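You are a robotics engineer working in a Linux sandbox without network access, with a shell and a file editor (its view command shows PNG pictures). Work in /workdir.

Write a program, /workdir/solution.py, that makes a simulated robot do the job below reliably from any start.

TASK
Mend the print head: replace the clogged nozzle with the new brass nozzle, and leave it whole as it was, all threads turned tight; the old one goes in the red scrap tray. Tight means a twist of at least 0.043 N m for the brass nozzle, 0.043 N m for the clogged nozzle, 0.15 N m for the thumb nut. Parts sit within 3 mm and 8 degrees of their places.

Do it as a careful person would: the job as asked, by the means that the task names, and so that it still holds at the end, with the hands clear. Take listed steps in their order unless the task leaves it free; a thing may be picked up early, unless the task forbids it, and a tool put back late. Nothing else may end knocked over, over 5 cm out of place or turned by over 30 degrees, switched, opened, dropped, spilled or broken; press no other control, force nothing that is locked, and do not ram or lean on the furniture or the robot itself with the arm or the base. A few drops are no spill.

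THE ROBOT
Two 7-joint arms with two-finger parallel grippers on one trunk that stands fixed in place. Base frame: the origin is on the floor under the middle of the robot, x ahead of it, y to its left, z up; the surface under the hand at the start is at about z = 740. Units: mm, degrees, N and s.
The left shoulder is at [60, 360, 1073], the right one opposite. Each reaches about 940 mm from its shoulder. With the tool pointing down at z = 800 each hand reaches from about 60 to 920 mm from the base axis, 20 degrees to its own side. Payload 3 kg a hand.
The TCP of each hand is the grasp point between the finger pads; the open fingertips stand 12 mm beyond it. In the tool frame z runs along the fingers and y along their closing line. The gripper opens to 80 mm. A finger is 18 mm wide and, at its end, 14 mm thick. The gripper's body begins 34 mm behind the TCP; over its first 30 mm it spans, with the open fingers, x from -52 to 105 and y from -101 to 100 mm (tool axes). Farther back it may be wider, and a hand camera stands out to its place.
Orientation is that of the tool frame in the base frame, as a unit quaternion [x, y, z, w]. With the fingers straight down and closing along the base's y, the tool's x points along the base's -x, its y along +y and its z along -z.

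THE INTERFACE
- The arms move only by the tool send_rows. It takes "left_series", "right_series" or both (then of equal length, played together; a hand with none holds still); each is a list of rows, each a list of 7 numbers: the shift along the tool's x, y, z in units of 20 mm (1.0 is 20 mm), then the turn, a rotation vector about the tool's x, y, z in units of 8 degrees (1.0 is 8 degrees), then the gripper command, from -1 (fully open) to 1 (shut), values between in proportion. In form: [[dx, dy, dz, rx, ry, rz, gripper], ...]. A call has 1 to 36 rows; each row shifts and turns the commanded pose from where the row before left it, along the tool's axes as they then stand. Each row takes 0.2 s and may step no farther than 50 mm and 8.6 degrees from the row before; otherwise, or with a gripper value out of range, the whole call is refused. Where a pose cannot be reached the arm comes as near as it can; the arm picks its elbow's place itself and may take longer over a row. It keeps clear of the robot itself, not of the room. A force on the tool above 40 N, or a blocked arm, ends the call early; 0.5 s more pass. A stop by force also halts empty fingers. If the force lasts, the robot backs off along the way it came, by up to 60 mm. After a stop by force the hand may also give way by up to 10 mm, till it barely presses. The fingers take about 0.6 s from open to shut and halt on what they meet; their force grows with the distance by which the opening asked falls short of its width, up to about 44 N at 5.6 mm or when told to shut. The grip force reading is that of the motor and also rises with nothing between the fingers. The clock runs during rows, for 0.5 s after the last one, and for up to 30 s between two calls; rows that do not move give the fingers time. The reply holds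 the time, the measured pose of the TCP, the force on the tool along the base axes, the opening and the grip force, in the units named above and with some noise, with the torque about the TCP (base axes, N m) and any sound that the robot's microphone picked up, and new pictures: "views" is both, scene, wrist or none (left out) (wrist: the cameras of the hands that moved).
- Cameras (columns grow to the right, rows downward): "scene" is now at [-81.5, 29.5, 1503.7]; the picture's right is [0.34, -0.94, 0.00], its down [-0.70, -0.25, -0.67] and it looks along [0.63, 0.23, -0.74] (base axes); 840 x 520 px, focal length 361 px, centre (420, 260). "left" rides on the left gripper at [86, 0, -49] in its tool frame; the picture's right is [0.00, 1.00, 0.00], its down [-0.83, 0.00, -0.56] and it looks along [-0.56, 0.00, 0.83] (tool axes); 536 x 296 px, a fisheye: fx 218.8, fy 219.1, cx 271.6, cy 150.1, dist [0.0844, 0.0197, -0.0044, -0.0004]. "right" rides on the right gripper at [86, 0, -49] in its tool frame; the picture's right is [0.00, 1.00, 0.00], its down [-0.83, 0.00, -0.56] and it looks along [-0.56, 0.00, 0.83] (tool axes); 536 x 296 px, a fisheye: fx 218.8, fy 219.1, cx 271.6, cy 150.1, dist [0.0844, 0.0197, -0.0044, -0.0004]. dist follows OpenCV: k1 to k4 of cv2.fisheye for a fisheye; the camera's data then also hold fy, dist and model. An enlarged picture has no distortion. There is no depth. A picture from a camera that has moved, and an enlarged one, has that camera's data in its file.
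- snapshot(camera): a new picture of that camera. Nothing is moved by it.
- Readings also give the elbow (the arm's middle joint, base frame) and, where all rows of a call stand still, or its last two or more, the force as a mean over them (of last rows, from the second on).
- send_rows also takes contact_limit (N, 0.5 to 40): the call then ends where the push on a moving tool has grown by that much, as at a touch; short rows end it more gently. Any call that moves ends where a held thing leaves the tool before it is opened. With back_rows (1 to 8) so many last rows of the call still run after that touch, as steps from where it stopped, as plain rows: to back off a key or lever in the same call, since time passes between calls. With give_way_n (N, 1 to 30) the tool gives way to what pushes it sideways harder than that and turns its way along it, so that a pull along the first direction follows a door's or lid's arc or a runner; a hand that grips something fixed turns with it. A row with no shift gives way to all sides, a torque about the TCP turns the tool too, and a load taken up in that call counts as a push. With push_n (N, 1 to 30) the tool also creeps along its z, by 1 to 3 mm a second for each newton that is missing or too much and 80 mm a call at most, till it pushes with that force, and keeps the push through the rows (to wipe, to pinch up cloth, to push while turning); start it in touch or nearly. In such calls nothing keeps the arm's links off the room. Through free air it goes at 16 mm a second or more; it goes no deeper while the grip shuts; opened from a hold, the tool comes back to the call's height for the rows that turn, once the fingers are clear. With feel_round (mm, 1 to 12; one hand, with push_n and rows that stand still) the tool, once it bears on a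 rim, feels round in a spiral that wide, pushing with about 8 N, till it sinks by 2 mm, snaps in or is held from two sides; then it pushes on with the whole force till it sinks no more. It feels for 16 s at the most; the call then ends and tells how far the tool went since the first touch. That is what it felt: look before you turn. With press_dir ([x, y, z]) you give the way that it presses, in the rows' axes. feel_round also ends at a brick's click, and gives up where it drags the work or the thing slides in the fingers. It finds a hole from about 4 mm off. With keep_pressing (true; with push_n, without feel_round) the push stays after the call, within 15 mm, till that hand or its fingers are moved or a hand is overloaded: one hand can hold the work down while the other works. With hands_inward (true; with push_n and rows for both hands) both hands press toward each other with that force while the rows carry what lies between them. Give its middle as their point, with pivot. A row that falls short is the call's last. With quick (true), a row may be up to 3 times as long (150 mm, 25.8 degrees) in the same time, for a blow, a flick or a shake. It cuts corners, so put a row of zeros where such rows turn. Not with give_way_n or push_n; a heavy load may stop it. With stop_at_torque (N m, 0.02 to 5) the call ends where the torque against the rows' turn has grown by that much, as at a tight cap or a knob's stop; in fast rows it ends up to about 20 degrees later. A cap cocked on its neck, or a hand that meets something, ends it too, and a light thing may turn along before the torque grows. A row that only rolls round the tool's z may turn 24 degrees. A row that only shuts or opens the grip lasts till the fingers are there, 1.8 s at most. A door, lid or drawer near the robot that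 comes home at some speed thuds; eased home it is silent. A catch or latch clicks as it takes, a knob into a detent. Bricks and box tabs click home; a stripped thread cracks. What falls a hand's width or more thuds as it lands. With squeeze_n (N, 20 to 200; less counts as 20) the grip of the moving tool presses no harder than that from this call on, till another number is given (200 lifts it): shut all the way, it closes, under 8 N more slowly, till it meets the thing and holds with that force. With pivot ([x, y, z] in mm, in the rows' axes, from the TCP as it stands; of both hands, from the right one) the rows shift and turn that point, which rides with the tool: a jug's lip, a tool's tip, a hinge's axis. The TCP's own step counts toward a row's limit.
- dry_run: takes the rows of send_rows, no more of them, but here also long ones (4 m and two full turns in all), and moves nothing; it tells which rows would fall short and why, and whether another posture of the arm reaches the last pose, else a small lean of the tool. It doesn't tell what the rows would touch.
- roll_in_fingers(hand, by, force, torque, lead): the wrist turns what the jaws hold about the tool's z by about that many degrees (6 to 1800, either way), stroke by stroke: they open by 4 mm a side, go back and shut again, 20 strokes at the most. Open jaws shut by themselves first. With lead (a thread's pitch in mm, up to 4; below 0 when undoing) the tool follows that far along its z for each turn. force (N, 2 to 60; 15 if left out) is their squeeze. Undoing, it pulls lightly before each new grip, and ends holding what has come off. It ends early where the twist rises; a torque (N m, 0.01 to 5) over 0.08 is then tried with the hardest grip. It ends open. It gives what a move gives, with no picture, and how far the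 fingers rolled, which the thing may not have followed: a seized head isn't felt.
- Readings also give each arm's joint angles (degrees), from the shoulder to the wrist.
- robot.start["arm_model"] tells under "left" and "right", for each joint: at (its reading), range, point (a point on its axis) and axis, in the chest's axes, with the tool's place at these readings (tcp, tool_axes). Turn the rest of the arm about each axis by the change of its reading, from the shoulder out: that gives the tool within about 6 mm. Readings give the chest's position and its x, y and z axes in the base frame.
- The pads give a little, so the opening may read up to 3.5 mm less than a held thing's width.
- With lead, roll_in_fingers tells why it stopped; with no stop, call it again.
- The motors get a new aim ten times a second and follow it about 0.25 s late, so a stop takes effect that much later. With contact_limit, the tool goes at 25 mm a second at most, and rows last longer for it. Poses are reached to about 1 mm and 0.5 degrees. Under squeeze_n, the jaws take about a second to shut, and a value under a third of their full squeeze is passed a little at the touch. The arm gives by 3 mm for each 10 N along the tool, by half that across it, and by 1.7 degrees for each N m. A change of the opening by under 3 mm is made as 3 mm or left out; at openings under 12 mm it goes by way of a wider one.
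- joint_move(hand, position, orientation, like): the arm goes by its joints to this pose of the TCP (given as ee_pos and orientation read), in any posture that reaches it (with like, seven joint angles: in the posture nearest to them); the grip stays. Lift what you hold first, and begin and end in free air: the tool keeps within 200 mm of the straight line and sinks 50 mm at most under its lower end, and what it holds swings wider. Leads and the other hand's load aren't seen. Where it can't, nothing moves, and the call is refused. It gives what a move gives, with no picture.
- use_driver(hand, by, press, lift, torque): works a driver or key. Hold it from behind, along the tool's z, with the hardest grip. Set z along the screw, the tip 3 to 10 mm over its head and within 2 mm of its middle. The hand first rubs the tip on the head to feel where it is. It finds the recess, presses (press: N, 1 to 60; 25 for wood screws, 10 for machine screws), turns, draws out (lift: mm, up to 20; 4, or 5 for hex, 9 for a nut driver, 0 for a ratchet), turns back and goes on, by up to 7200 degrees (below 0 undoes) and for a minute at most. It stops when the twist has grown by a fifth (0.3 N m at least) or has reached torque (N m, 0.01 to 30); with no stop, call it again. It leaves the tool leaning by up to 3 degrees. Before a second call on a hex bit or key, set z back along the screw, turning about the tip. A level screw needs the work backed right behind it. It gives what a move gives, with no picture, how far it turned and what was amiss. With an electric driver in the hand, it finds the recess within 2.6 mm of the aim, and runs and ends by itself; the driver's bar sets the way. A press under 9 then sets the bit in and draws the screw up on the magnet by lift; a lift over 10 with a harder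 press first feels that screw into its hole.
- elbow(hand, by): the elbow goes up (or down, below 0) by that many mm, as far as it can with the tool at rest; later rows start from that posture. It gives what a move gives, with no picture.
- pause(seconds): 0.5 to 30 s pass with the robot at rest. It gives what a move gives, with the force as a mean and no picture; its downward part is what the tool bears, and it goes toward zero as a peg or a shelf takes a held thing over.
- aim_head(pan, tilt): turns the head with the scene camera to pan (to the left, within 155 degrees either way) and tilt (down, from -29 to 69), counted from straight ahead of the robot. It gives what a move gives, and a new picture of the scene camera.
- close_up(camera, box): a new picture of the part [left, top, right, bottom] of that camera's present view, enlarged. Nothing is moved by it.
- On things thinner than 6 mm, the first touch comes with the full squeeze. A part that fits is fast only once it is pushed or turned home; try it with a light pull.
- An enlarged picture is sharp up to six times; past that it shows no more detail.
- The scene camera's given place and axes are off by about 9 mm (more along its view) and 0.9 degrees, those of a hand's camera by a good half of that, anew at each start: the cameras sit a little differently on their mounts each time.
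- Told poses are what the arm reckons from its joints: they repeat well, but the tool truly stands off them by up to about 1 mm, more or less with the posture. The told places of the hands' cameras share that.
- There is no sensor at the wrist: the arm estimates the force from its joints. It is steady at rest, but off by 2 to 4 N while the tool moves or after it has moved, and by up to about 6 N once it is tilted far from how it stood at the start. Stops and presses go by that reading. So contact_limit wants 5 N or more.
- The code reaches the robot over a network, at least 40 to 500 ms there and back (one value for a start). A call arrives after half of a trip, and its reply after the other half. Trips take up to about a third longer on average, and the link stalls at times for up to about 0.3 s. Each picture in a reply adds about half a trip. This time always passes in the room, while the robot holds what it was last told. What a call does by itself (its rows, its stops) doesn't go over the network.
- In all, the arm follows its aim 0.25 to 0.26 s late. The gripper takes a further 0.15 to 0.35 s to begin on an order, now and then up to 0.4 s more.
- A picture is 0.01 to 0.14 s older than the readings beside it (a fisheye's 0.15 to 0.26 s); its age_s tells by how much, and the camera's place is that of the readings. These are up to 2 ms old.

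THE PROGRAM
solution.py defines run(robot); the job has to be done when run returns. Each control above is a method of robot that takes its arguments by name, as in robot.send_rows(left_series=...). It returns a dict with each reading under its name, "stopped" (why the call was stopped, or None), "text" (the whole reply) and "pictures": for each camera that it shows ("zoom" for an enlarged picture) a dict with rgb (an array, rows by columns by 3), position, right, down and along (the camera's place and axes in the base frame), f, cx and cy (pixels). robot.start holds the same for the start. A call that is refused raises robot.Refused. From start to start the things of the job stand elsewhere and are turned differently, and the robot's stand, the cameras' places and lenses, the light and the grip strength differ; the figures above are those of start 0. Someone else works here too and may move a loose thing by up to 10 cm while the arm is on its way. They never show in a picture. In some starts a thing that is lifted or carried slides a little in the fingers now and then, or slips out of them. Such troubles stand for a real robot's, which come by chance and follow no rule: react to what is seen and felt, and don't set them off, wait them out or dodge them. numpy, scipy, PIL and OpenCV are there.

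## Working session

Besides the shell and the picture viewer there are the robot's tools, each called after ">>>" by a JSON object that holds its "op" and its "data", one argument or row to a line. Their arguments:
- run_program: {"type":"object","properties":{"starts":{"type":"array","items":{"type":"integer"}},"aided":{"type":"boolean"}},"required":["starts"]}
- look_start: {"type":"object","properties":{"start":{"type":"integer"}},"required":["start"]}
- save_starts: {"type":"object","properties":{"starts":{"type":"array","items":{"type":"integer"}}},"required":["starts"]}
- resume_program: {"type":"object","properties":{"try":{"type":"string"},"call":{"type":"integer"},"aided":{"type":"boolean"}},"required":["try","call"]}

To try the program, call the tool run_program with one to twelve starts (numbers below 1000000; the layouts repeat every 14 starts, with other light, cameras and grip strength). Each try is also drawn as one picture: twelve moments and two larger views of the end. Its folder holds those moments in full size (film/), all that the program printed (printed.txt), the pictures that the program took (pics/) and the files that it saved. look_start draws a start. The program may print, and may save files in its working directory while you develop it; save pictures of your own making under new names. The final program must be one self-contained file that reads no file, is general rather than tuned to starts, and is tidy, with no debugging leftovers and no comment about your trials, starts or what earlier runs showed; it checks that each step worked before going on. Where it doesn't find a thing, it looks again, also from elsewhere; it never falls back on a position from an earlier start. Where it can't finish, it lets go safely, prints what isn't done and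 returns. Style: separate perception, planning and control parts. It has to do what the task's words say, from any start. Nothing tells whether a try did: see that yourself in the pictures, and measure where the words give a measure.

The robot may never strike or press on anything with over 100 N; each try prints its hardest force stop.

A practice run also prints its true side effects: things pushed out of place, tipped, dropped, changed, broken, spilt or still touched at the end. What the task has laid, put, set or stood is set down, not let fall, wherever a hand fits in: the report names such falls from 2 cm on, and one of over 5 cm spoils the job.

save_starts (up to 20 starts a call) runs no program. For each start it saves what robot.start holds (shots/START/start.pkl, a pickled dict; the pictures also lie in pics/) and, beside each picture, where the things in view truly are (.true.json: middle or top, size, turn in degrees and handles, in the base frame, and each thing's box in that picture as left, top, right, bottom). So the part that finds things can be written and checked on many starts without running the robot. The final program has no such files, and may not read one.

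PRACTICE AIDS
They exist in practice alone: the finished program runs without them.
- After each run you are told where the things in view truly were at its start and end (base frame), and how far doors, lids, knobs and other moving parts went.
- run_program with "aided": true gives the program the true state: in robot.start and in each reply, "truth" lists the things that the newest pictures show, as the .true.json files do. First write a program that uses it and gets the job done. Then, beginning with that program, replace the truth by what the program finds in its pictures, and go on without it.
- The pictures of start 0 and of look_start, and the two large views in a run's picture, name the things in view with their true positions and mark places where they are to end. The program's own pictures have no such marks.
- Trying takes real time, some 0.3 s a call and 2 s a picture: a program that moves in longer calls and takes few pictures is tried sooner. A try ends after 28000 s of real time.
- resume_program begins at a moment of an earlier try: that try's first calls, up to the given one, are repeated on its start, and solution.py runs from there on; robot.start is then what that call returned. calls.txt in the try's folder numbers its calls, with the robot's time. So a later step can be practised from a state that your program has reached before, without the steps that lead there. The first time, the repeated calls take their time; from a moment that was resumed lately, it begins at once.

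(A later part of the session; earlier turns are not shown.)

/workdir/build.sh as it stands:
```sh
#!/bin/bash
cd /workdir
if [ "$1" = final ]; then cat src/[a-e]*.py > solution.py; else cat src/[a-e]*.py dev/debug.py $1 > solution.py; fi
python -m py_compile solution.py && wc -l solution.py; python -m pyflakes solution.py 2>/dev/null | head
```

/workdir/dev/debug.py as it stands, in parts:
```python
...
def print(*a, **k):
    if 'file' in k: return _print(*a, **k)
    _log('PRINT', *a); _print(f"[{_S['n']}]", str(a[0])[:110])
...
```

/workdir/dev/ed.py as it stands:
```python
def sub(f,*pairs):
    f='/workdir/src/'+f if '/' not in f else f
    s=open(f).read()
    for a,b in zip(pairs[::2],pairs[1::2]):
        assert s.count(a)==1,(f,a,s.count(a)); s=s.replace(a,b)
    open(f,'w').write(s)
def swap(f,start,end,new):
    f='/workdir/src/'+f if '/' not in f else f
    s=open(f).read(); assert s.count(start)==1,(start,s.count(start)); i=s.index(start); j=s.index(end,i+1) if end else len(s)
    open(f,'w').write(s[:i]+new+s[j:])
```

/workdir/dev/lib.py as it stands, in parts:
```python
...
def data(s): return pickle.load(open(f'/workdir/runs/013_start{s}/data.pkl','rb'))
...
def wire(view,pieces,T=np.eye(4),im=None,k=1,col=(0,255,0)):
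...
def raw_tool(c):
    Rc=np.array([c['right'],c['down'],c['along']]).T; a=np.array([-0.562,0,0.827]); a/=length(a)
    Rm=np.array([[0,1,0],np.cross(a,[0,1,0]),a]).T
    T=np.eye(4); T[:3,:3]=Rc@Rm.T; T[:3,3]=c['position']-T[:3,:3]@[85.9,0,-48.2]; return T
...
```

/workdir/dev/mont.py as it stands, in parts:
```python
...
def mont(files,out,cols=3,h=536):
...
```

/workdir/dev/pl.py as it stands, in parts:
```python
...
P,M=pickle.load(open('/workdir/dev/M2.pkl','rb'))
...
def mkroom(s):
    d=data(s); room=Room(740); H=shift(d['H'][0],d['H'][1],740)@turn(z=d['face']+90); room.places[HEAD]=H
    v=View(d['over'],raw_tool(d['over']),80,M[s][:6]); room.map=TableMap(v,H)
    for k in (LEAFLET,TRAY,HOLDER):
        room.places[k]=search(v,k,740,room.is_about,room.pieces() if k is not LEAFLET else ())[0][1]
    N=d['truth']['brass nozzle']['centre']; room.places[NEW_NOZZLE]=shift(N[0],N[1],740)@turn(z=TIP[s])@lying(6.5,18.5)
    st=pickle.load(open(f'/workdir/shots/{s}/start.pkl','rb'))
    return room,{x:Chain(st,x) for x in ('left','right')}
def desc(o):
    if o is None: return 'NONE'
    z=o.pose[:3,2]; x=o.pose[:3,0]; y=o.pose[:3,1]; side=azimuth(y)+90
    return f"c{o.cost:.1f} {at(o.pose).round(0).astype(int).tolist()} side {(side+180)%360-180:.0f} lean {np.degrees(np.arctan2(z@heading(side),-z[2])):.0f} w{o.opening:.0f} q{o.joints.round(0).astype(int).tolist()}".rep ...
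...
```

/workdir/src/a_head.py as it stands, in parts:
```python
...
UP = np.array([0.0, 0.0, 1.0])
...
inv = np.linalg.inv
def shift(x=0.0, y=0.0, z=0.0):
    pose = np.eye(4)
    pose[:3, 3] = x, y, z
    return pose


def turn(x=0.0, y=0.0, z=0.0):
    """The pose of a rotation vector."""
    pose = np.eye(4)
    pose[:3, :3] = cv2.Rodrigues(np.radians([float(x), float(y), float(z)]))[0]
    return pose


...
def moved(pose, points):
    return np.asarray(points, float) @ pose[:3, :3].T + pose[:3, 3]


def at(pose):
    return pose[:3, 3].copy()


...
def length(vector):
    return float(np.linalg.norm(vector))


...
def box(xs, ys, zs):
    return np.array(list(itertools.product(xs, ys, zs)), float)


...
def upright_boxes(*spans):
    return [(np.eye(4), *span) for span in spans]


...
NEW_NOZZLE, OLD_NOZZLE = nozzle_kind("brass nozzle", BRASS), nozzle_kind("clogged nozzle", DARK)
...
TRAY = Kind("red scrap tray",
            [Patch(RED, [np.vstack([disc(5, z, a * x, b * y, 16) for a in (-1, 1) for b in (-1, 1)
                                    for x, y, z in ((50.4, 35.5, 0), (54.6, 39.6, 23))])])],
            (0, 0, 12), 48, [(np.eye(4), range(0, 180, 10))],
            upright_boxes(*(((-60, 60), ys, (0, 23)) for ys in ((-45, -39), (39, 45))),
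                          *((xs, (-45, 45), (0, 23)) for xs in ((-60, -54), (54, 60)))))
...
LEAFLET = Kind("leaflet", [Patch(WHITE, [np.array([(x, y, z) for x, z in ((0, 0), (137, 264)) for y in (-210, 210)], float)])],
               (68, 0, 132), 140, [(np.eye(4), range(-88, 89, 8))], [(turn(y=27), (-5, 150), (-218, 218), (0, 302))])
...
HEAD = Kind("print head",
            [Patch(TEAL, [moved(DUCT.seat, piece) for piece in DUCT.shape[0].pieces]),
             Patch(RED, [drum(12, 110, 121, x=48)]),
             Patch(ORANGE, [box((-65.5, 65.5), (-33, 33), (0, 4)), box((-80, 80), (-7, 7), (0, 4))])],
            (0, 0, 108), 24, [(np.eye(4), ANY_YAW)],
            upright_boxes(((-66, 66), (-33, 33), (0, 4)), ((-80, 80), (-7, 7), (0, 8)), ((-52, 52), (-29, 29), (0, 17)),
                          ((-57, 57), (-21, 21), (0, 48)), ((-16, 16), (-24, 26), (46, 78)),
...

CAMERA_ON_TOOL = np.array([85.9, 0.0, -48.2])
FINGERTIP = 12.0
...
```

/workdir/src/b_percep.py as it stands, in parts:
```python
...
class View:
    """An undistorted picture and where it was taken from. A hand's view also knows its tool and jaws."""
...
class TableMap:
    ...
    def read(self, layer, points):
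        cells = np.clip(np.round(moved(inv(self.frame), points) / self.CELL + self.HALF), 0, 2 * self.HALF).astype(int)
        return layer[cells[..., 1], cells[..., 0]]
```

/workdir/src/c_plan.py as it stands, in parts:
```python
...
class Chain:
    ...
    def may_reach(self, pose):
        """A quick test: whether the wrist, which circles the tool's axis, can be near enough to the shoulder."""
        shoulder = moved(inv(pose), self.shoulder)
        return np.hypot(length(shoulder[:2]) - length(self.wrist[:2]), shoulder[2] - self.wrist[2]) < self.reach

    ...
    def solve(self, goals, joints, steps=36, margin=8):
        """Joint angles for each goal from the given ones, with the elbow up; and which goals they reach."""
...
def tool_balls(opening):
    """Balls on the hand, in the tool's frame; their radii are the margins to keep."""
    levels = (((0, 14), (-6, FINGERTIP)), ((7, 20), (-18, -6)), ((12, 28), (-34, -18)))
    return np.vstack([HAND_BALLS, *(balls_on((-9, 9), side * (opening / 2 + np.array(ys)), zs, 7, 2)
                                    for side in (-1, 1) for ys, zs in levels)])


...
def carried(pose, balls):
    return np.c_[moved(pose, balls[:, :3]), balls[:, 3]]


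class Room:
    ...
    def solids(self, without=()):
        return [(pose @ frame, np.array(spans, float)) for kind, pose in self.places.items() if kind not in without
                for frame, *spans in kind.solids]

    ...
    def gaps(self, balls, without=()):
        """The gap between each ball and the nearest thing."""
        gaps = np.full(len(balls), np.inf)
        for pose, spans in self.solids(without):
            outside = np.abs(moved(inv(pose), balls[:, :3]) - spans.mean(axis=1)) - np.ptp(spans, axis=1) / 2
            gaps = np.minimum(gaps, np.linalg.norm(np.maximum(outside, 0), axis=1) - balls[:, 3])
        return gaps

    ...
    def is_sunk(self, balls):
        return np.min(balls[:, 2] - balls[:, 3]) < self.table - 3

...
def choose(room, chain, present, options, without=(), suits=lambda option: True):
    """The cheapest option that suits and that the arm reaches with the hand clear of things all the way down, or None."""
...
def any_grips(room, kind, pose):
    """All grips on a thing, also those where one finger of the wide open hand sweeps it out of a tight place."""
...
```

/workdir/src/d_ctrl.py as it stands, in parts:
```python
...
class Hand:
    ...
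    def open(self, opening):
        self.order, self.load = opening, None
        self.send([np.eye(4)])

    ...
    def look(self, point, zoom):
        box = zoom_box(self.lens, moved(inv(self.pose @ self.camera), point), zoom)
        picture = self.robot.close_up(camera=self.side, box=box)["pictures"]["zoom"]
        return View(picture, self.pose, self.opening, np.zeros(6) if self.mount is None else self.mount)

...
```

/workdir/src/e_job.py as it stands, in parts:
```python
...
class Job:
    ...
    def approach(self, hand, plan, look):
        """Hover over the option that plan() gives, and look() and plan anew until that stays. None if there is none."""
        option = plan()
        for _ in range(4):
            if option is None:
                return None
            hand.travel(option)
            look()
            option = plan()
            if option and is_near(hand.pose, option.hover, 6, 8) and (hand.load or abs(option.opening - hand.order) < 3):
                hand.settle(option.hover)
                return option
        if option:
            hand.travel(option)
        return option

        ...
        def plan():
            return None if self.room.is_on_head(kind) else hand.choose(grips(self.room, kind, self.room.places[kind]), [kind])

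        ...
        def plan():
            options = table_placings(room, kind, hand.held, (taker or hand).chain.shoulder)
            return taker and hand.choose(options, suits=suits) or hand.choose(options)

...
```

View /workdir/pics/m.png

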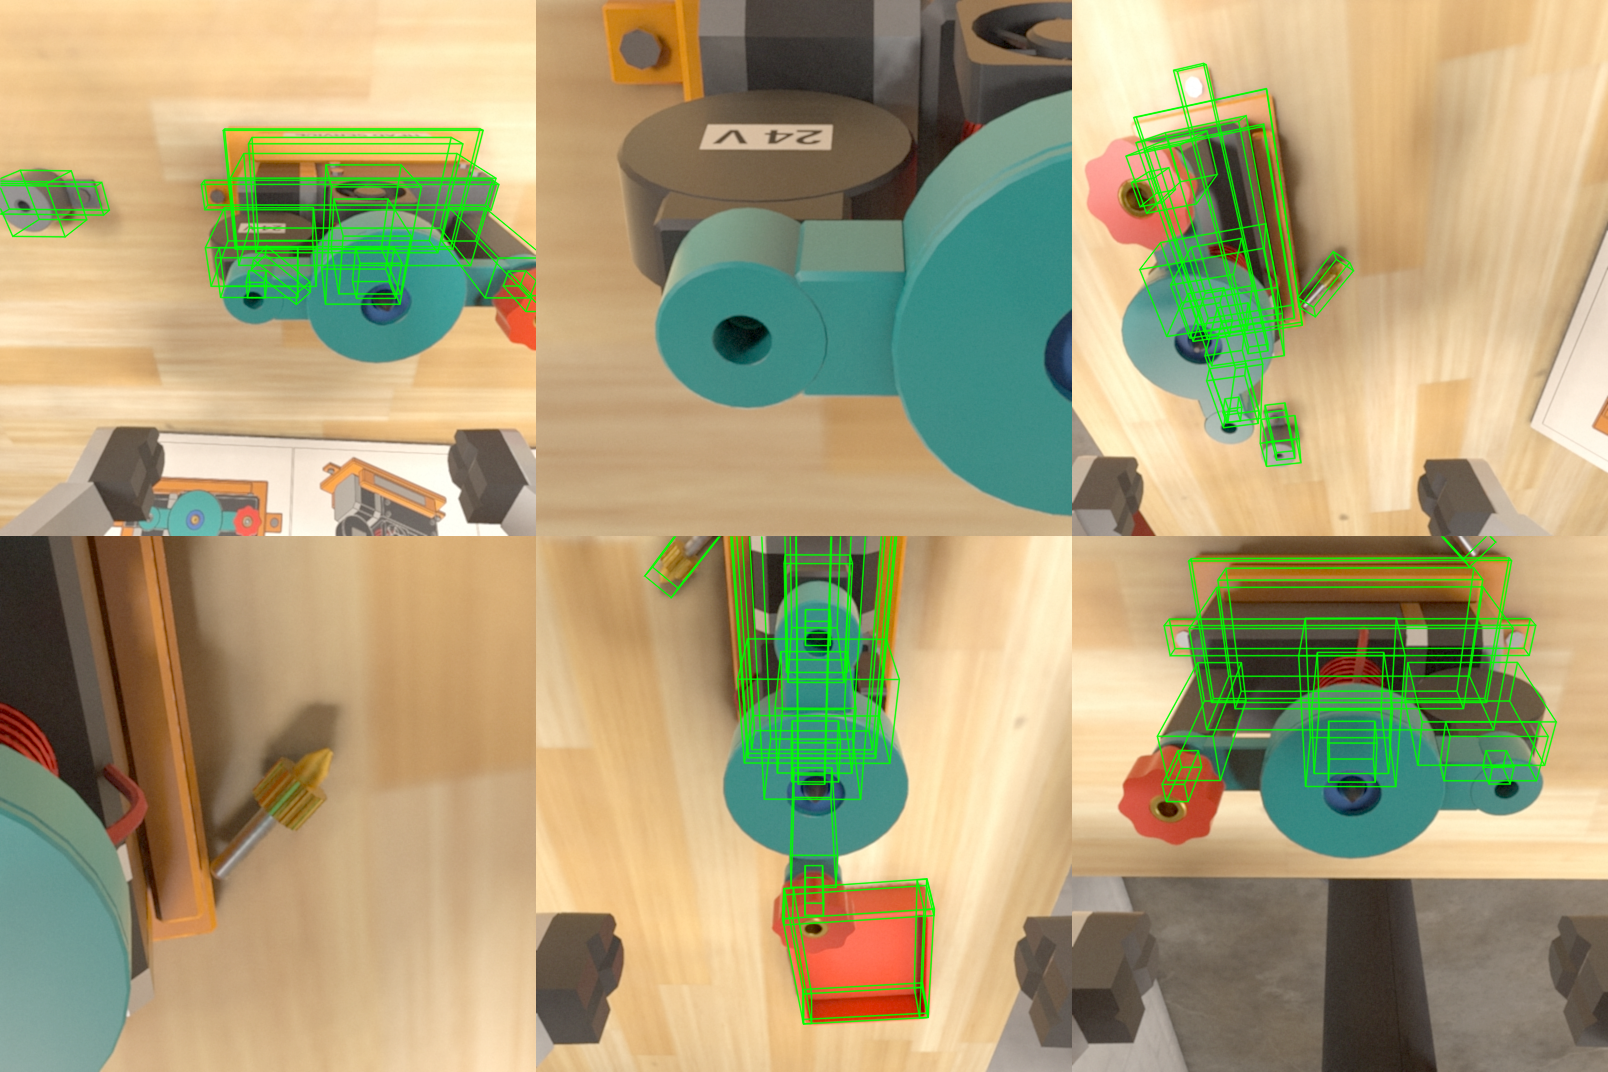

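```bash
cd /workdir && cat > dev/l9.py <<'EOF'
exec(open('/workdir/dev/pl.py').read())
room,ch=mkroom(9); H=room.places[HEAD]; N=room.places[NEW_NOZZLE]
rng=np.random.default_rng(0)
def pose(p,side,lean,tilt): return shift(*p)@turn(z=side)@turn(x=180)@turn(y=lean)@turn(x=tilt)
# single finger at a spot: which orientations put the +y or -y fingertip's middle there?
q0=np.array([3,-54,3,159,3,75,4.])
for spot in [(-18,-48),(-20,-45),(-12,-58),(-10,-70),(-25,-45),(-30,-75),(-40,-75)]:
    res=[]
    for w in (0,80):
      B=tool_balls(w)
      for f in ((1,) if w==0 else (1,-1)):
        for side in range(0,360,10):
          for lean in range(-30,56,5):
            for tilt in range(-60,61,10):
                T=pose((0,0,0),side,lean,tilt); tip=moved(T,(0,f*(w/2+7)*(w>0),12))
                low=moved(T,box((-9,9),(f*(w/2+14),f*w/2 if w else -14),(12,)))[:,2].min()
                T=shift(*(moved(H,(*spot,0))-tip)[:2],742-low)@T
                arms=[s for s in ch if ch[s].may_reach(T)]
                if not arms: continue
                b=carried(T,B)
                if room.is_sunk(b): continue
                c=room.gaps(b,[NEW_NOZZLE,TRAY,LEAFLET]).min()
                if c>-8: res.append((round(c,1),w,f,side,lean,tilt,arms[0][0]+str(len(arms))))
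    res.sort(reverse=True); print(spot,len(res),res[:6])
EOF
time python dev/l9.py | sed 's/np.float64//g'
```

```text
(-18, -48) 856 [((-6.0), 80, 1, 350, 10, 20, 'l2'), ((-6.0), 80, 1, 350, 10, 10, 'l1'), ((-6.0), 80, 1, 350, 5, 40, 'r1'), ((-6.0), 80, 1, 350, 5, 30, 'l2'), ((-6.0), 80, 1, 350, 5, 20, 'l2'), ((-6.0), 80, 1, 350, 5, 10, 'l1')]
(-20, -45) 891 [((-6.0), 80, 1, 350, 10, 20, 'l2'), ((-6.0), 80, 1, 350, 10, 10, 'l1'), ((-6.0), 80, 1, 350, 5, 40, 'r1'), ((-6.0), 80, 1, 350, 5, 30, 'l2'), ((-6.0), 80, 1, 350, 5, 20, 'l2'), ((-6.0), 80, 1, 350, 5, 10, 'l1')]
(-12, -58) 805 [((-4.6), 80, 1, 350, 0, 0, 'l1'), ((-5.3), 80, 1, 340, -10, 40, 'r1'), ((-6.0), 80, 1, 350, 15, 20, 'l2'), ((-6.0), 80, 1, 350, 10, 20, 'l2'), ((-6.0), 80, 1, 350, 10, 10, 'l1'), ((-6.0), 80, 1, 350, 5, 40, 'r1')]
(-10, -70) 795 [((1.2), 80, 1, 350, 5, 0, 'l1'), ((-0.8), 80, -1, 10, -10, -40, 'l1'), ((-2.2), 80, 1, 340, 5, 0, 'l1'), ((-3.0), 80, 1, 0, 0, 0, 'l1'), ((-4.3), 80, 1, 340, 5, 10, 'l1'), ((-4.3), 80, -1, 10, 5, -20, 'l1')]
(-25, -45) 995 [((-5.1), 80, 1, 90, 55, 20, 'r1'), ((-6.0), 80, 1, 350, 10, 10, 'l1'), ((-6.0), 80, 1, 350, 5, 40, 'r1'), ((-6.0), 80, 1, 350, 5, 30, 'l2'), ((-6.0), 80, 1, 350, 5, 20, 'l2'), ((-6.0), 80, 1, 350, 5, 10, 'l1')]
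(-30, -75) 945 [((4.8), 80, 1, 340, -5, 40, 'r1'), ((2.7), 80, 1, 330, -10, 40, 'r1'), ((2.5), 80, 1, 350, 0, 40, 'r1'), ((1.8), 80, -1, 10, 0, -30, 'l1'), ((0.3), 0, 1, 320, -10, 20, 'r1'), ((-0.2), 80, 1, 0, 5, 40, 'r1')]
(-40, -75) 1068 [((10.8), 80, 1, 330, -10, 40, 'r1'), ((6.9), 80, 1, 340, -5, 40, 'r1'), ((3.9), 80, 1, 330, -5, 40, 'r1'), ((3.3), 80, 1, 350, 0, 40, 'r1'), ((3.3), 80, 1, 320, -15, 40, 'r1'), ((2.1), 0, 1, 310, -15, 20, 'r1')]
real	0m44.998s
user	0m45.121s
sys	0m0.050s
```

```bash
cd /workdir && python - <<'EOF'
exec(open('/workdir/dev/pl.py').read())
# triangulate the wire and the fins from two views
d=data(9); room,ch=mkroom(9); H=room.places[HEAD]; ims=[]
new=upright_boxes(((-12,12),(-12,12),(46,89)),((-13,-7),(-24,0),(46,78)),((-16,16),(0,26),(46,78)))
for k in ('b1','duct3','duct0','duct1'):
    v=View(d[k],raw_tool(d[k]),80,M[9][:6]); im=wire(v,[box(*s[1:]) for s in new]+[np.array([(-41+20*np.cos(a),y,69+20*np.sin(a)) for a in np.linspace(0,6.28,20)]) for y in (-8,8)],H,k=2)
    ims.append(im)
mont(ims,'pics/m.png',2,760)
EOF
ls runs/023_start17/film | head -20
```

```text
00_0s.png
01_20s.png
02_48s.png
03_84s.png
04_170s.png
05_275s.png
06_344s.png
07_438s.png
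08_556s.png
09_768s.png
10_947s.png
11_1133s.png
```

View /workdir/pics/m.png

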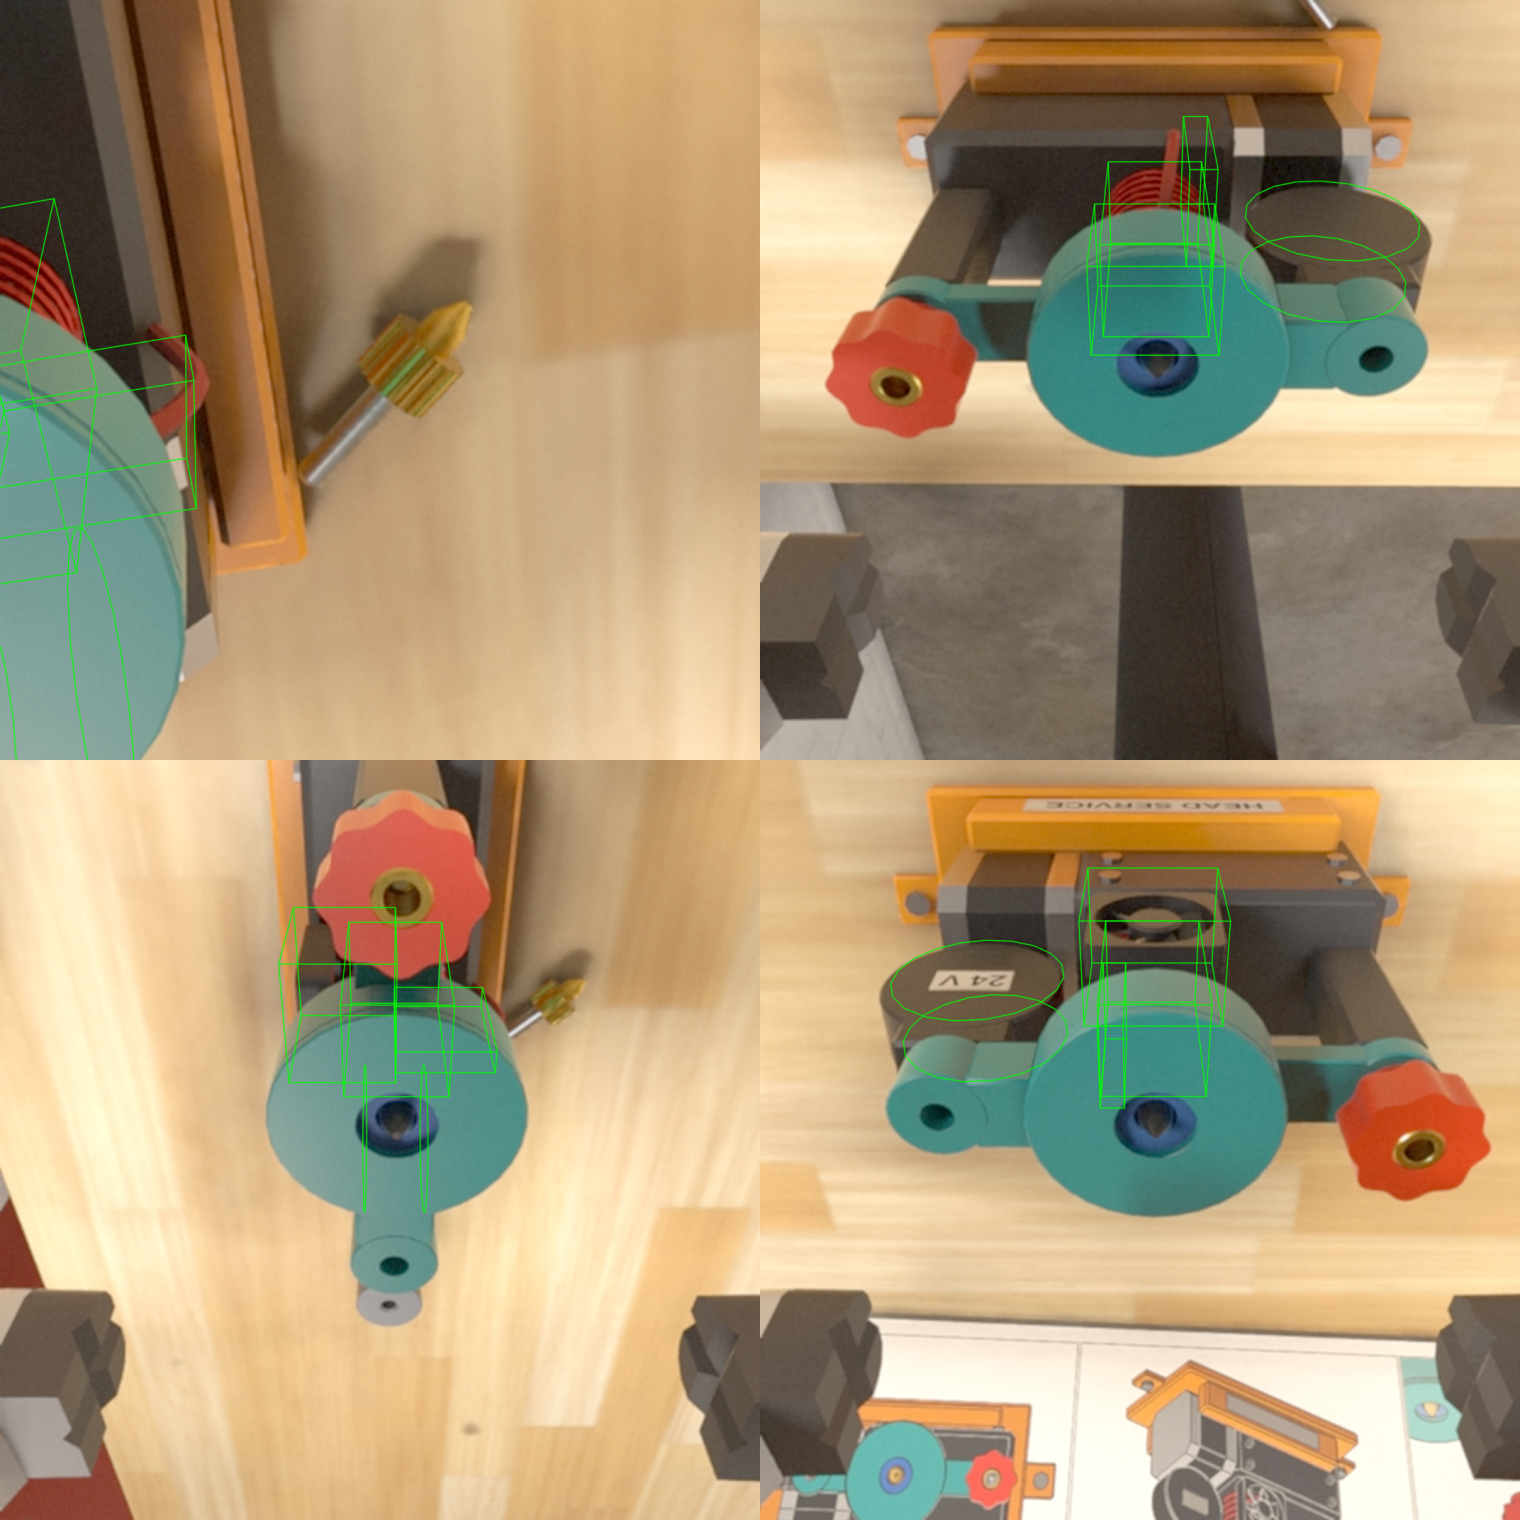

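```bash
cd /workdir && cat > /tmp/e2.py <<'EOF'
exec(open('/workdir/dev/ed.py').read())
swap('a_head.py','            upright_boxes(((-66, 66)','CAMERA_ON_TOOL =','''            upright_boxes(((-66, 66), (-33, 33), (0, 4)), ((-80, 80), (-7, 7), (0, 8)),         # base plate
                          ((-52, 52), (-29, 29), (0, 17)), ((-57, 57), (-21, 21), (0, 48)),     # cradle, body
                          ((-12, 12), (-12, 12), (48, 89)), ((-7, 7), (-7, 7), (88, 100)),      # hot end
                          ((-16, 16), (0, 26), (46, 78)), ((-7, -1), (-24, 0), (46, 82)),       # fan, wire
                          ((-63, -21), (-8, 8), (48, 82)), ((-57, -27), (-8, 8), (82, 98)),     # blower
                          ((-45, -39), (-3, 3), (98, 106)),                                     # pin
                          ((40, 56), (-8, 8), (48, 98)), ((45, 51), (-3, 3), (98, 114))))       # post, stud

''')
EOF
python /tmp/e2.py; cat > dev/l9b.py <<'EOF'
exec(open('/workdir/dev/pl.py').read())
from scipy.optimize import minimize
room,ch=mkroom(9); H=room.places[HEAD]; N=room.places[NEW_NOZZLE]
rng=np.random.default_rng(0)
def pose(p,side,lean,tilt): return shift(*p)@turn(z=side)@turn(x=180)@turn(y=lean)@turn(x=tilt)
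NP=moved(N,NEW_NOZZLE.corners[::4]); NP=np.vstack([NP,moved(N,[(0,0,z) for z in range(0,37,3)])])
def reach(c,T):
    s=moved(inv(T),c.shoulder); return c.reach-np.hypot(length(s[:2])-length(c.wrist[:2]),s[2]-c.wrist[2])
def ev(x,s,c,full=False):
    side,lean,tilt,ox,oy,w=x; w=np.clip(w,5,80)
    T=pose((0,0,0),side,lean,tilt); P=moved(N,(0,0,s))
    low=moved(T,box((-9,9),(-w/2-14,w/2+14),(10.5,)))[:,2].min()
    z=741.2-low
    # shift so that P has tool x=ox, y=oy
    R=T[:3,:3]; A=R[:2,:2].T; b=np.array([ox,oy])-R[2,:2]*(P[2]-z); d=np.linalg.solve(A,b)
    T=shift(P[0]-d[0],P[1]-d[1],z)@T; p=moved(inv(T),P); n=moved(inv(T),NP)
    cap=min(8-abs(p[0]),10-p[2],(17.5-abs(p[0])-p[2])*.7, p[2]+4)
    inside=(np.abs(n[:,0])<11)&(n[:,2]<13)
    fg=(w/2-np.abs(n[inside,1]).max()-1.5) if inside.any() else -5
    b=carried(T,tool_balls(round(w))); g=room.gaps(b,[NEW_NOZZLE,TRAY,LEAFLET]).min(); sunk=(b[:,2]-b[:,3]).min()-737
    t=[cap*2,fg*2,g,reach(c,T),sunk*2]
    return (np.round(t,1),moved(inv(H),at(T)).round(1)) if full else -min(t)
for s in (3,10,22,27,31):
  for nm,c in ch.items():
    X=[np.array([rng.uniform(0,360),rng.uniform(-30,55),rng.uniform(-15,15),rng.uniform(-6,6),0,rng.uniform(15,45)]) for _ in range(500)]
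    X=sorted(X,key=lambda x:ev(x,s,c))[:4]
    R=[minimize(ev,x,args=(s,c),method='Nelder-Mead',options=dict(maxfev=500,initial_simplex=np.vstack([x,x+np.diag([10,8,5,3,5,10])]))) for x in X]
    r=min(R,key=lambda r:r.fun); print(s,nm,round(-r.fun,1),r.x.round(0),*ev(r.x,s,c,True))
EOF
time python dev/l9b.py
```

```text
3 left -6.0 [283. -10.  11.  -5.   0.  25.] [-5.6 14.6 -6.   0.2  1.5] [-57.  -38.7  18. ]
3 right -6.0 [295. -20.   5.  -5.   0.  38.] [-5.6 -1.  -6.  11.1  1.6] [-57.6 -42.1  16.9]
10 left -6.0 [  1.  -3. -11.   1.   0.  38.] [-4.1 -0.4 -6.   2.2  1.5] [-41.9 -44.3  18.3]
10 right -2.0 [103.  46.  -1.  -2.  -2.  30.] [-1.9  5.  -2.   2.8  2.3] [-50.6 -47.   15.2]
22 left -6.0 [36.  7.  2. -3.  0. 16.] [ 6.3 -1.4 -6.  -5.9  1.4] [-34.6 -54.1  13.6]
22 right -6.0 [71. 48.  4. -4.  0. 32.] [-1.8 12.5 -6.  44.3  2.4] [-41.2 -51.3  16.3]
27 left -6.0 [12.  7.  4. -5.  0. 15.] [ 5.4 -5.9 -6.  -2.4  1.4] [-31.3 -60.2  14. ]
27 right -6.0 [243. -19. -10.   4.   0.  16.] [-0.7 -3.3 -6.  -1.8  1.6] [-32.3 -57.5  17.4]
31 left -6.0 [ 53. -11.  -4.  -1.   0.  17.] [ 2.5 -1.1 -6.  -5.8  1.5] [-26.5 -59.5  14.9]
31 right -6.0 [37. 10.  7. -1.  0. 44.] [-2.1 26.  -6.  -1.8  1.4] [-30.3 -58.9  17.5]
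real	0m16.396s
user	0m16.292s
sys	0m0.084s
```

```bash
cd /workdir && python - <<'EOF'
s=open('dev/l9b.py').read()
s=s.replace("def reach(","""SOL=room.solids([NEW_NOZZLE,TRAY,LEAFLET]); SI=[(inv(p),sp.mean(1),np.ptp(sp,axis=1)/2) for p,sp in SOL]
def sd(b,arg=False):
    out=[]
    for I,m,h in SI:
        o=np.abs(moved(I,b[:,:3])-m)-h; out.append(np.linalg.norm(np.maximum(o,0),axis=1)+np.minimum(o.max(1),0)-b[:,3])
    out=np.array(out)
    return np.unravel_index(out.argmin(),out.shape) if arg else out.min()
def reach(""").replace("g=room.gaps(b,[NEW_NOZZLE,TRAY,LEAFLET]).min()","g=sd(b)").replace("moved(inv(H),at(T)).round(1))","moved(inv(H),at(T)).round(1),int(sd(b,True)[0]),tool_balls(round(w))[sd(b,True)[1]].round())")
s=s.replace('range(500)','range(1500)').replace('[:4]\n','[:8]\n').replace('(3,10,22,27,31)','(6,12,22,27,31)')
open('dev/l9b.py','w').write(s)
EOF
time python dev/l9b.py
```

```text
6 left -9.8 [360.   0.   5.   1.   2.  55.] [ 3.1 26.6 -9.8 -9.5  1.4] [-45.8 -40.5  15.1] 8 [-45.   4. -50.   6.]
6 right -4.3 [301. -22.   5.  -2.   4.  44.] [-4.3  1.8 -4.3 -4.3  1.6] [-50.9 -47.6  17.4] 3 [-9. 27. 12.  2.]
12 left -9.8 [179.   3.  10.   1.  -1.  38.] [-3.8  3.2 -9.8 -1.7  1.4] [-39.8 -47.1  18. ] 9 [ 55. -15. -63.   6.]
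12 right -4.7 [308. -21.   8.  -1.   3.  31.] [-4.7 -3.2 -4.7 -4.7  1.6] [-46.3 -49.3  18. ] 8 [-53.  18. -50.   6.]
22 left -6.2 [ 8. -3. -8. -7.  1. 39.] [-2.  19.1 -6.2 -6.2  1.4] [-31.4 -59.4  16.8] 4 [-53. -18. -65.   6.]
22 right -7.2 [317. -20.  12.   5.  -0.  42.] [-7.2 -5.4 -7.2 -7.2  1.6] [-37.2 -50.1  20.8] 2 [-9. 30. 12.  2.]
27 left -4.0 [ 14.  -1.  -8. -10.  -1.  47.] [-4.  29.8 -4.  -3.   1.5] [-29.1 -65.2  17.2] 3 [-22. -83. -42.   6.]
27 right -5.4 [92. 55.  7. -2.  5. 20.] [-5.4 -4.7 -5.4 -5.4 -5.4] [-41.3 -52.5  16.1] 8 [ 22. -57. -34.   6.]
31 left -3.2 [ 15.   1.  -6. -10.  -0.  30.] [-3.2 14.7 -3.2 -3.2  1.4] [-26.1 -67.6  14.9] 3 [-22. -83. -42.   6.]
31 right -4.7 [116.  54. -15.  -8.  -1.  25.] [-0.8 -3.9 -4.7 -4.7 -4.4] [-31.9 -57.9  18.6] 8 [ 22. -57. -34.   6.]
real	1m46.755s
user	1m45.628s
sys	0m0.062s
```

```bash
cd /workdir && python - <<'EOF'
s=open('dev/l9b.py').read().split('for s in (6')[0]
s+='''
N0=N.copy(); NP0=NP.copy()
import sys
for dx,dy,dyaw in [(-8,-9,0),(-14,-15,0),(-20,-22,0),(-15,0,0),(-25,0,0),(-10,-3,25),(-10,-10,-25)]:
  D=H[:3,:3]@[dx,dy,0]; m=moved(N0,(0,0,24.5)); G=shift(*m+D)@turn(z=dyaw)@shift(*-m); N=G@N0; NP=moved(G,NP0); out=[]
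  for s in (8,24.5):
   for nm in ('right',):
    c=ch[nm]
    X=[np.array([rng.uniform(0,360),rng.uniform(-30,55),rng.uniform(-8,8),rng.uniform(-6,6),0,rng.uniform(15,45)]) for _ in range(800)]
    X=sorted(X,key=lambda x:ev(x,s,c))[:5]
    R=[minimize(ev,x,args=(s,c),method='Nelder-Mead',options=dict(maxfev=400,initial_simplex=np.vstack([x,x+np.diag([10,8,5,3,5,10])]))) for x in X]
    r=min(R,key=lambda r:r.fun); print(dx,dy,dyaw,s,nm,round(-r.fun,1),r.x.round(0),*ev(r.x,s,c,True))
  room.places[NEW_NOZZLE]=N; q0=np.array([3,-54,3,159,3,75,4.])
  print('   planner',desc(choose(room,ch['right'],q0,any_grips(room,NEW_NOZZLE,N),[NEW_NOZZLE])))
'''
open('dev/l9c.py','w').write(s)
EOF
time python dev/l9c.py
```

```text
-8 -9 0 8 right -2.4 [106.  40.  -2.  -1.  -2.  35.] [-2.4  8.3 -2.4 -0.5  2.1] [-59.3 -54.6  16. ] 2 [  9. -27.  12.   2.]
-8 -9 0 24.5 right -0.9 [103.  54.  -8.  -5.  -6.  40.] [-0.9  1.7 -0.6 -0.9 -0.9] [-46.3 -68.4  17.5] 8 [ 22. -57. -34.   6.]
   planner NONE
-14 -15 0 8 right 0.3 [96. 49. -2. -3. -6. 30.] [ 0.6  0.3  0.3 10.2  2.4] [-64.3 -64.3  15.7] 0 [ -3. -29.  12.   2.]
-14 -15 0 24.5 right 1.6 [102.  52.  -7.  -7.   2.  33.] [ 2.1 10.6  1.6  1.6  1.6] [-50.2 -66.9  16.9] 0 [ -3. -30.  12.   2.]
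   planner NONE
-20 -22 0 8 right 2.6 [96. 52. -4. -6. -5. 31.] [ 3.4  4.2  2.6 10.5  2.6] [-67.3 -69.4  16.1] 13 [-32. -77. -72.   6.]
-20 -22 0 24.5 right 2.5 [90. 52.  0. -4.  3. 42.] [ 2.6 18.5  2.8  3.6  2.5] [-58.2 -73.4  14.8] 8 [ 22. -66. -34.   6.]
   planner NONE
-15 0 0 8 right -0.1 [106.  30.  -0.   1.  -6.  50.] [-0.1 18.  -0.1 -0.1  1.8] [-64.3 -50.5  14.9] 0 [  3. -34.  12.   2.]
-15 0 0 24.5 right -0.7 [86. 53. 10. -7. -0. 19.] [ 1.1  0.9 -0.7 -0.7 -0.7] [-50.4 -55.6  17.1] 0 [ -9. -24.  12.   2.]
   planner NONE
-25 0 0 8 right 2.4 [100.  49.   2.  -5.  -5.  42.] [3.1 7.5 2.4 5.3 2.4] [-72.8 -48.2  15.7] 13 [-32. -65. -61.   6.]
-25 0 0 24.5 right -0.2 [106.  29.   0.   1.   6.  37.] [-0.2 -0.2 -0.2 -0.1  1.8] [-65.9 -50.1  14.8] 0 [  3. -18.  12.   2.]
   planner NONE
-10 -3 25 8 right -0.2 [295. -18.   3.  -0.  -4.  51.] [-0.2 15.3 -0.2 -0.2  1.6] [-64.3 -49.5  15.8] 0 [-9. 30. 12.  2.]
-10 -3 25 24.5 right -3.7 [110.  34.  -6.  -2.  -3.  26.] [-2.5  2.5 -3.7 -3.7  1.9] [-47.4 -60.   17.3] 8 [ 22. -57. -34.   6.]
   planner NONE
-10 -10 -25 8 right -3.8 [97. 50.  3. -3. -5. 40.] [-3.8 -2.7 -3.8 -3.8  2.5] [-56.3 -55.2  15.9] 2 [  3. -29.  12.   2.]
-10 -10 -25 24.5 right -4.3 [15.  7. 11. -5. -6. 25.] [-4.2 -4.1 -4.3 -2.9  1.4] [-50.8 -69.9  17.7] 7 [-32. -65. -50.   6.]
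   planner NONE
real	1m19.649s
user	1m19.628s
sys	0m0.077s
```

```bash
cd /workdir && python - <<'EOF'
s=open('dev/l9b.py').read().split('def ev(')[0]
s+='''
r=np.cross(N[:3,2],UP); r*=np.sign(r@(H[:3,:3]@[-1,-1,0]))
def ev(x,f,c,full=False):
    side,lean,tilt,w=x; w=np.clip(w,0,80)
    T=pose((0,0,0),side,lean,tilt); P=moved(N,(0,0,25.5))+6.4*UP
    T=shift(*P-moved(T,(0,f*(w/2+4.5),11.5)))@T
    slope=np.degrees(np.arcsin(T[:3,2]@r)); cross=np.degrees(np.arcsin(T[:3,2]@N[:3,2]))
    b=carried(T,tool_balls(round(w))); g=sd(b); sunk=(b[:,2]-b[:,3]).min()-737
    t=[g,reach(c,T),reach(c,shift(*16*r)@T),sunk*2,LIM-abs(slope),LIM2-abs(cross)]
    return (np.round(t,1),round(slope),moved(inv(H),at(T)).round(1),int(sd(b,True)[0]),tool_balls(round(w))[sd(b,True)[1]].round()) if full else -min(t)
for LIM,LIM2 in((25,25),(25,45),(50,60)):
 for f in (1,-1):
  for nm,c in ch.items():
    X=[np.array([rng.uniform(0,360),rng.uniform(-30,55),rng.uniform(-35,35),rng.choice([0,40,80])]) for _ in range(800)]
    X=sorted(X,key=lambda x:ev(x,f,c))[:5]
    R=[minimize(ev,x,args=(f,c),method='Nelder-Mead',options=dict(maxfev=300,initial_simplex=np.vstack([x,x+np.diag([10,8,8,-20 if x[3] else 20])]))) for x in X]
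    o=min(R,key=lambda r:r.fun); print(LIM,LIM2,f,nm,round(-o.fun,1),o.x.round(0),*ev(o.x,f,c,True))
'''
open('dev/l9d.py','w').write(s)
EOF
time python dev/l9d.py
```

```text
25 25 1 left -9.9 [176.  -3.  17.  98.] [-9.9  9.4 -5.6 20.2 11.7 13.8] 13 [-71.8 -50.8  37. ] 8 [ 46.   8. -46.   6.]
25 25 1 right -0.8 [319. -25.  26.  11.] [-0.8  6.3 -0.8  2.8  1.2  0.1] -24 [-33.9 -62.2  26.2] 8 [-32.  42. -50.   6.]
25 25 -1 left -6.2 [362.  -5. -34.  64.] [-6.2  8.3 -6.2 14.9  5.  -1.2] 20 [-56.8 -58.3  42.6] 9 [-53.  -4. -50.   6.]
25 25 -1 right -2.2 [127.  34. -22.  12.] [-2.2  5.1 -2.2  8.7 -1.9 -2.2] -27 [-36.2 -64.   24.9] 3 [ 22. -40. -34.   6.]
25 45 1 left -3.3 [345.   3.  -9.  78.] [-3.3 11.3 -3.3 -3.3 18.1 38.9] 7 [ 10.6 -66.2  17.7] 7 [-32.  30. -50.   6.]
25 45 1 right 1.3 [335. -16.  40.  86.] [ 1.3  8.2  1.3  3.8  1.3 11.6] -24 [-13.3 -75.3  49.1] 3 [-22.  57. -34.   6.]
25 45 -1 left -9.3 [337.   3. -17.  98.] [-9.3  5.7 -9.3 20.3 16.1 30.6] 9 [-68.6 -38.3  36.7] 9 [-36.  11. -50.   6.]
25 45 -1 right -0.9 [141.  26. -35.  60.] [-0.9  6.2 -0.9 -0.7  1.4 12.2] -24 [-23.9 -78.1  39.1] 3 [ 22. -48. -34.   6.]
50 60 1 left -6.5 [342.   5.  -1.  80.] [-6.5 12.9 -1.8 22.1 45.2 58.8] 5 [  9.8 -68.   23.6] 4 [-53.  18. -50.   6.]
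50 60 1 right 1.6 [335. -17.  41.  85.] [ 1.6  8.5  1.6  1.6 25.9 26. ] -24 [-13.9 -75.5  49.3] 9 [-53.  18. -65.   6.]
50 60 -1 left -7.9 [372.  -4. -25.  74.] [-7.9  6.9 -7.9 17.8 32.2 43.1] 18 [-64.7 -63.3  40.6] 3 [ -32. -101.  -50.    6.]
50 60 -1 right -2.0 [131.  36. -31.  50.] [-2.   5.4 -1.9 -2.  23.8 25.6] -26 [-31.2 -79.1  33.3] 3 [ 22. -57. -34.   6.]
real	0m51.656s
user	0m51.457s
sys	0m0.109s
```

```bash
cd /workdir && python - <<'EOF'
exec(open('/workdir/dev/ed.py').read())
sub('e_job.py','"""Hover over the option that plan() gives, and look() and plan anew until that stays. None if there is none."""','"""Hover over the option that plan() gives; look() and plan anew while that changes. None if there is none."""')
EOF
./build.sh
```

```text
1731 solution.py
```

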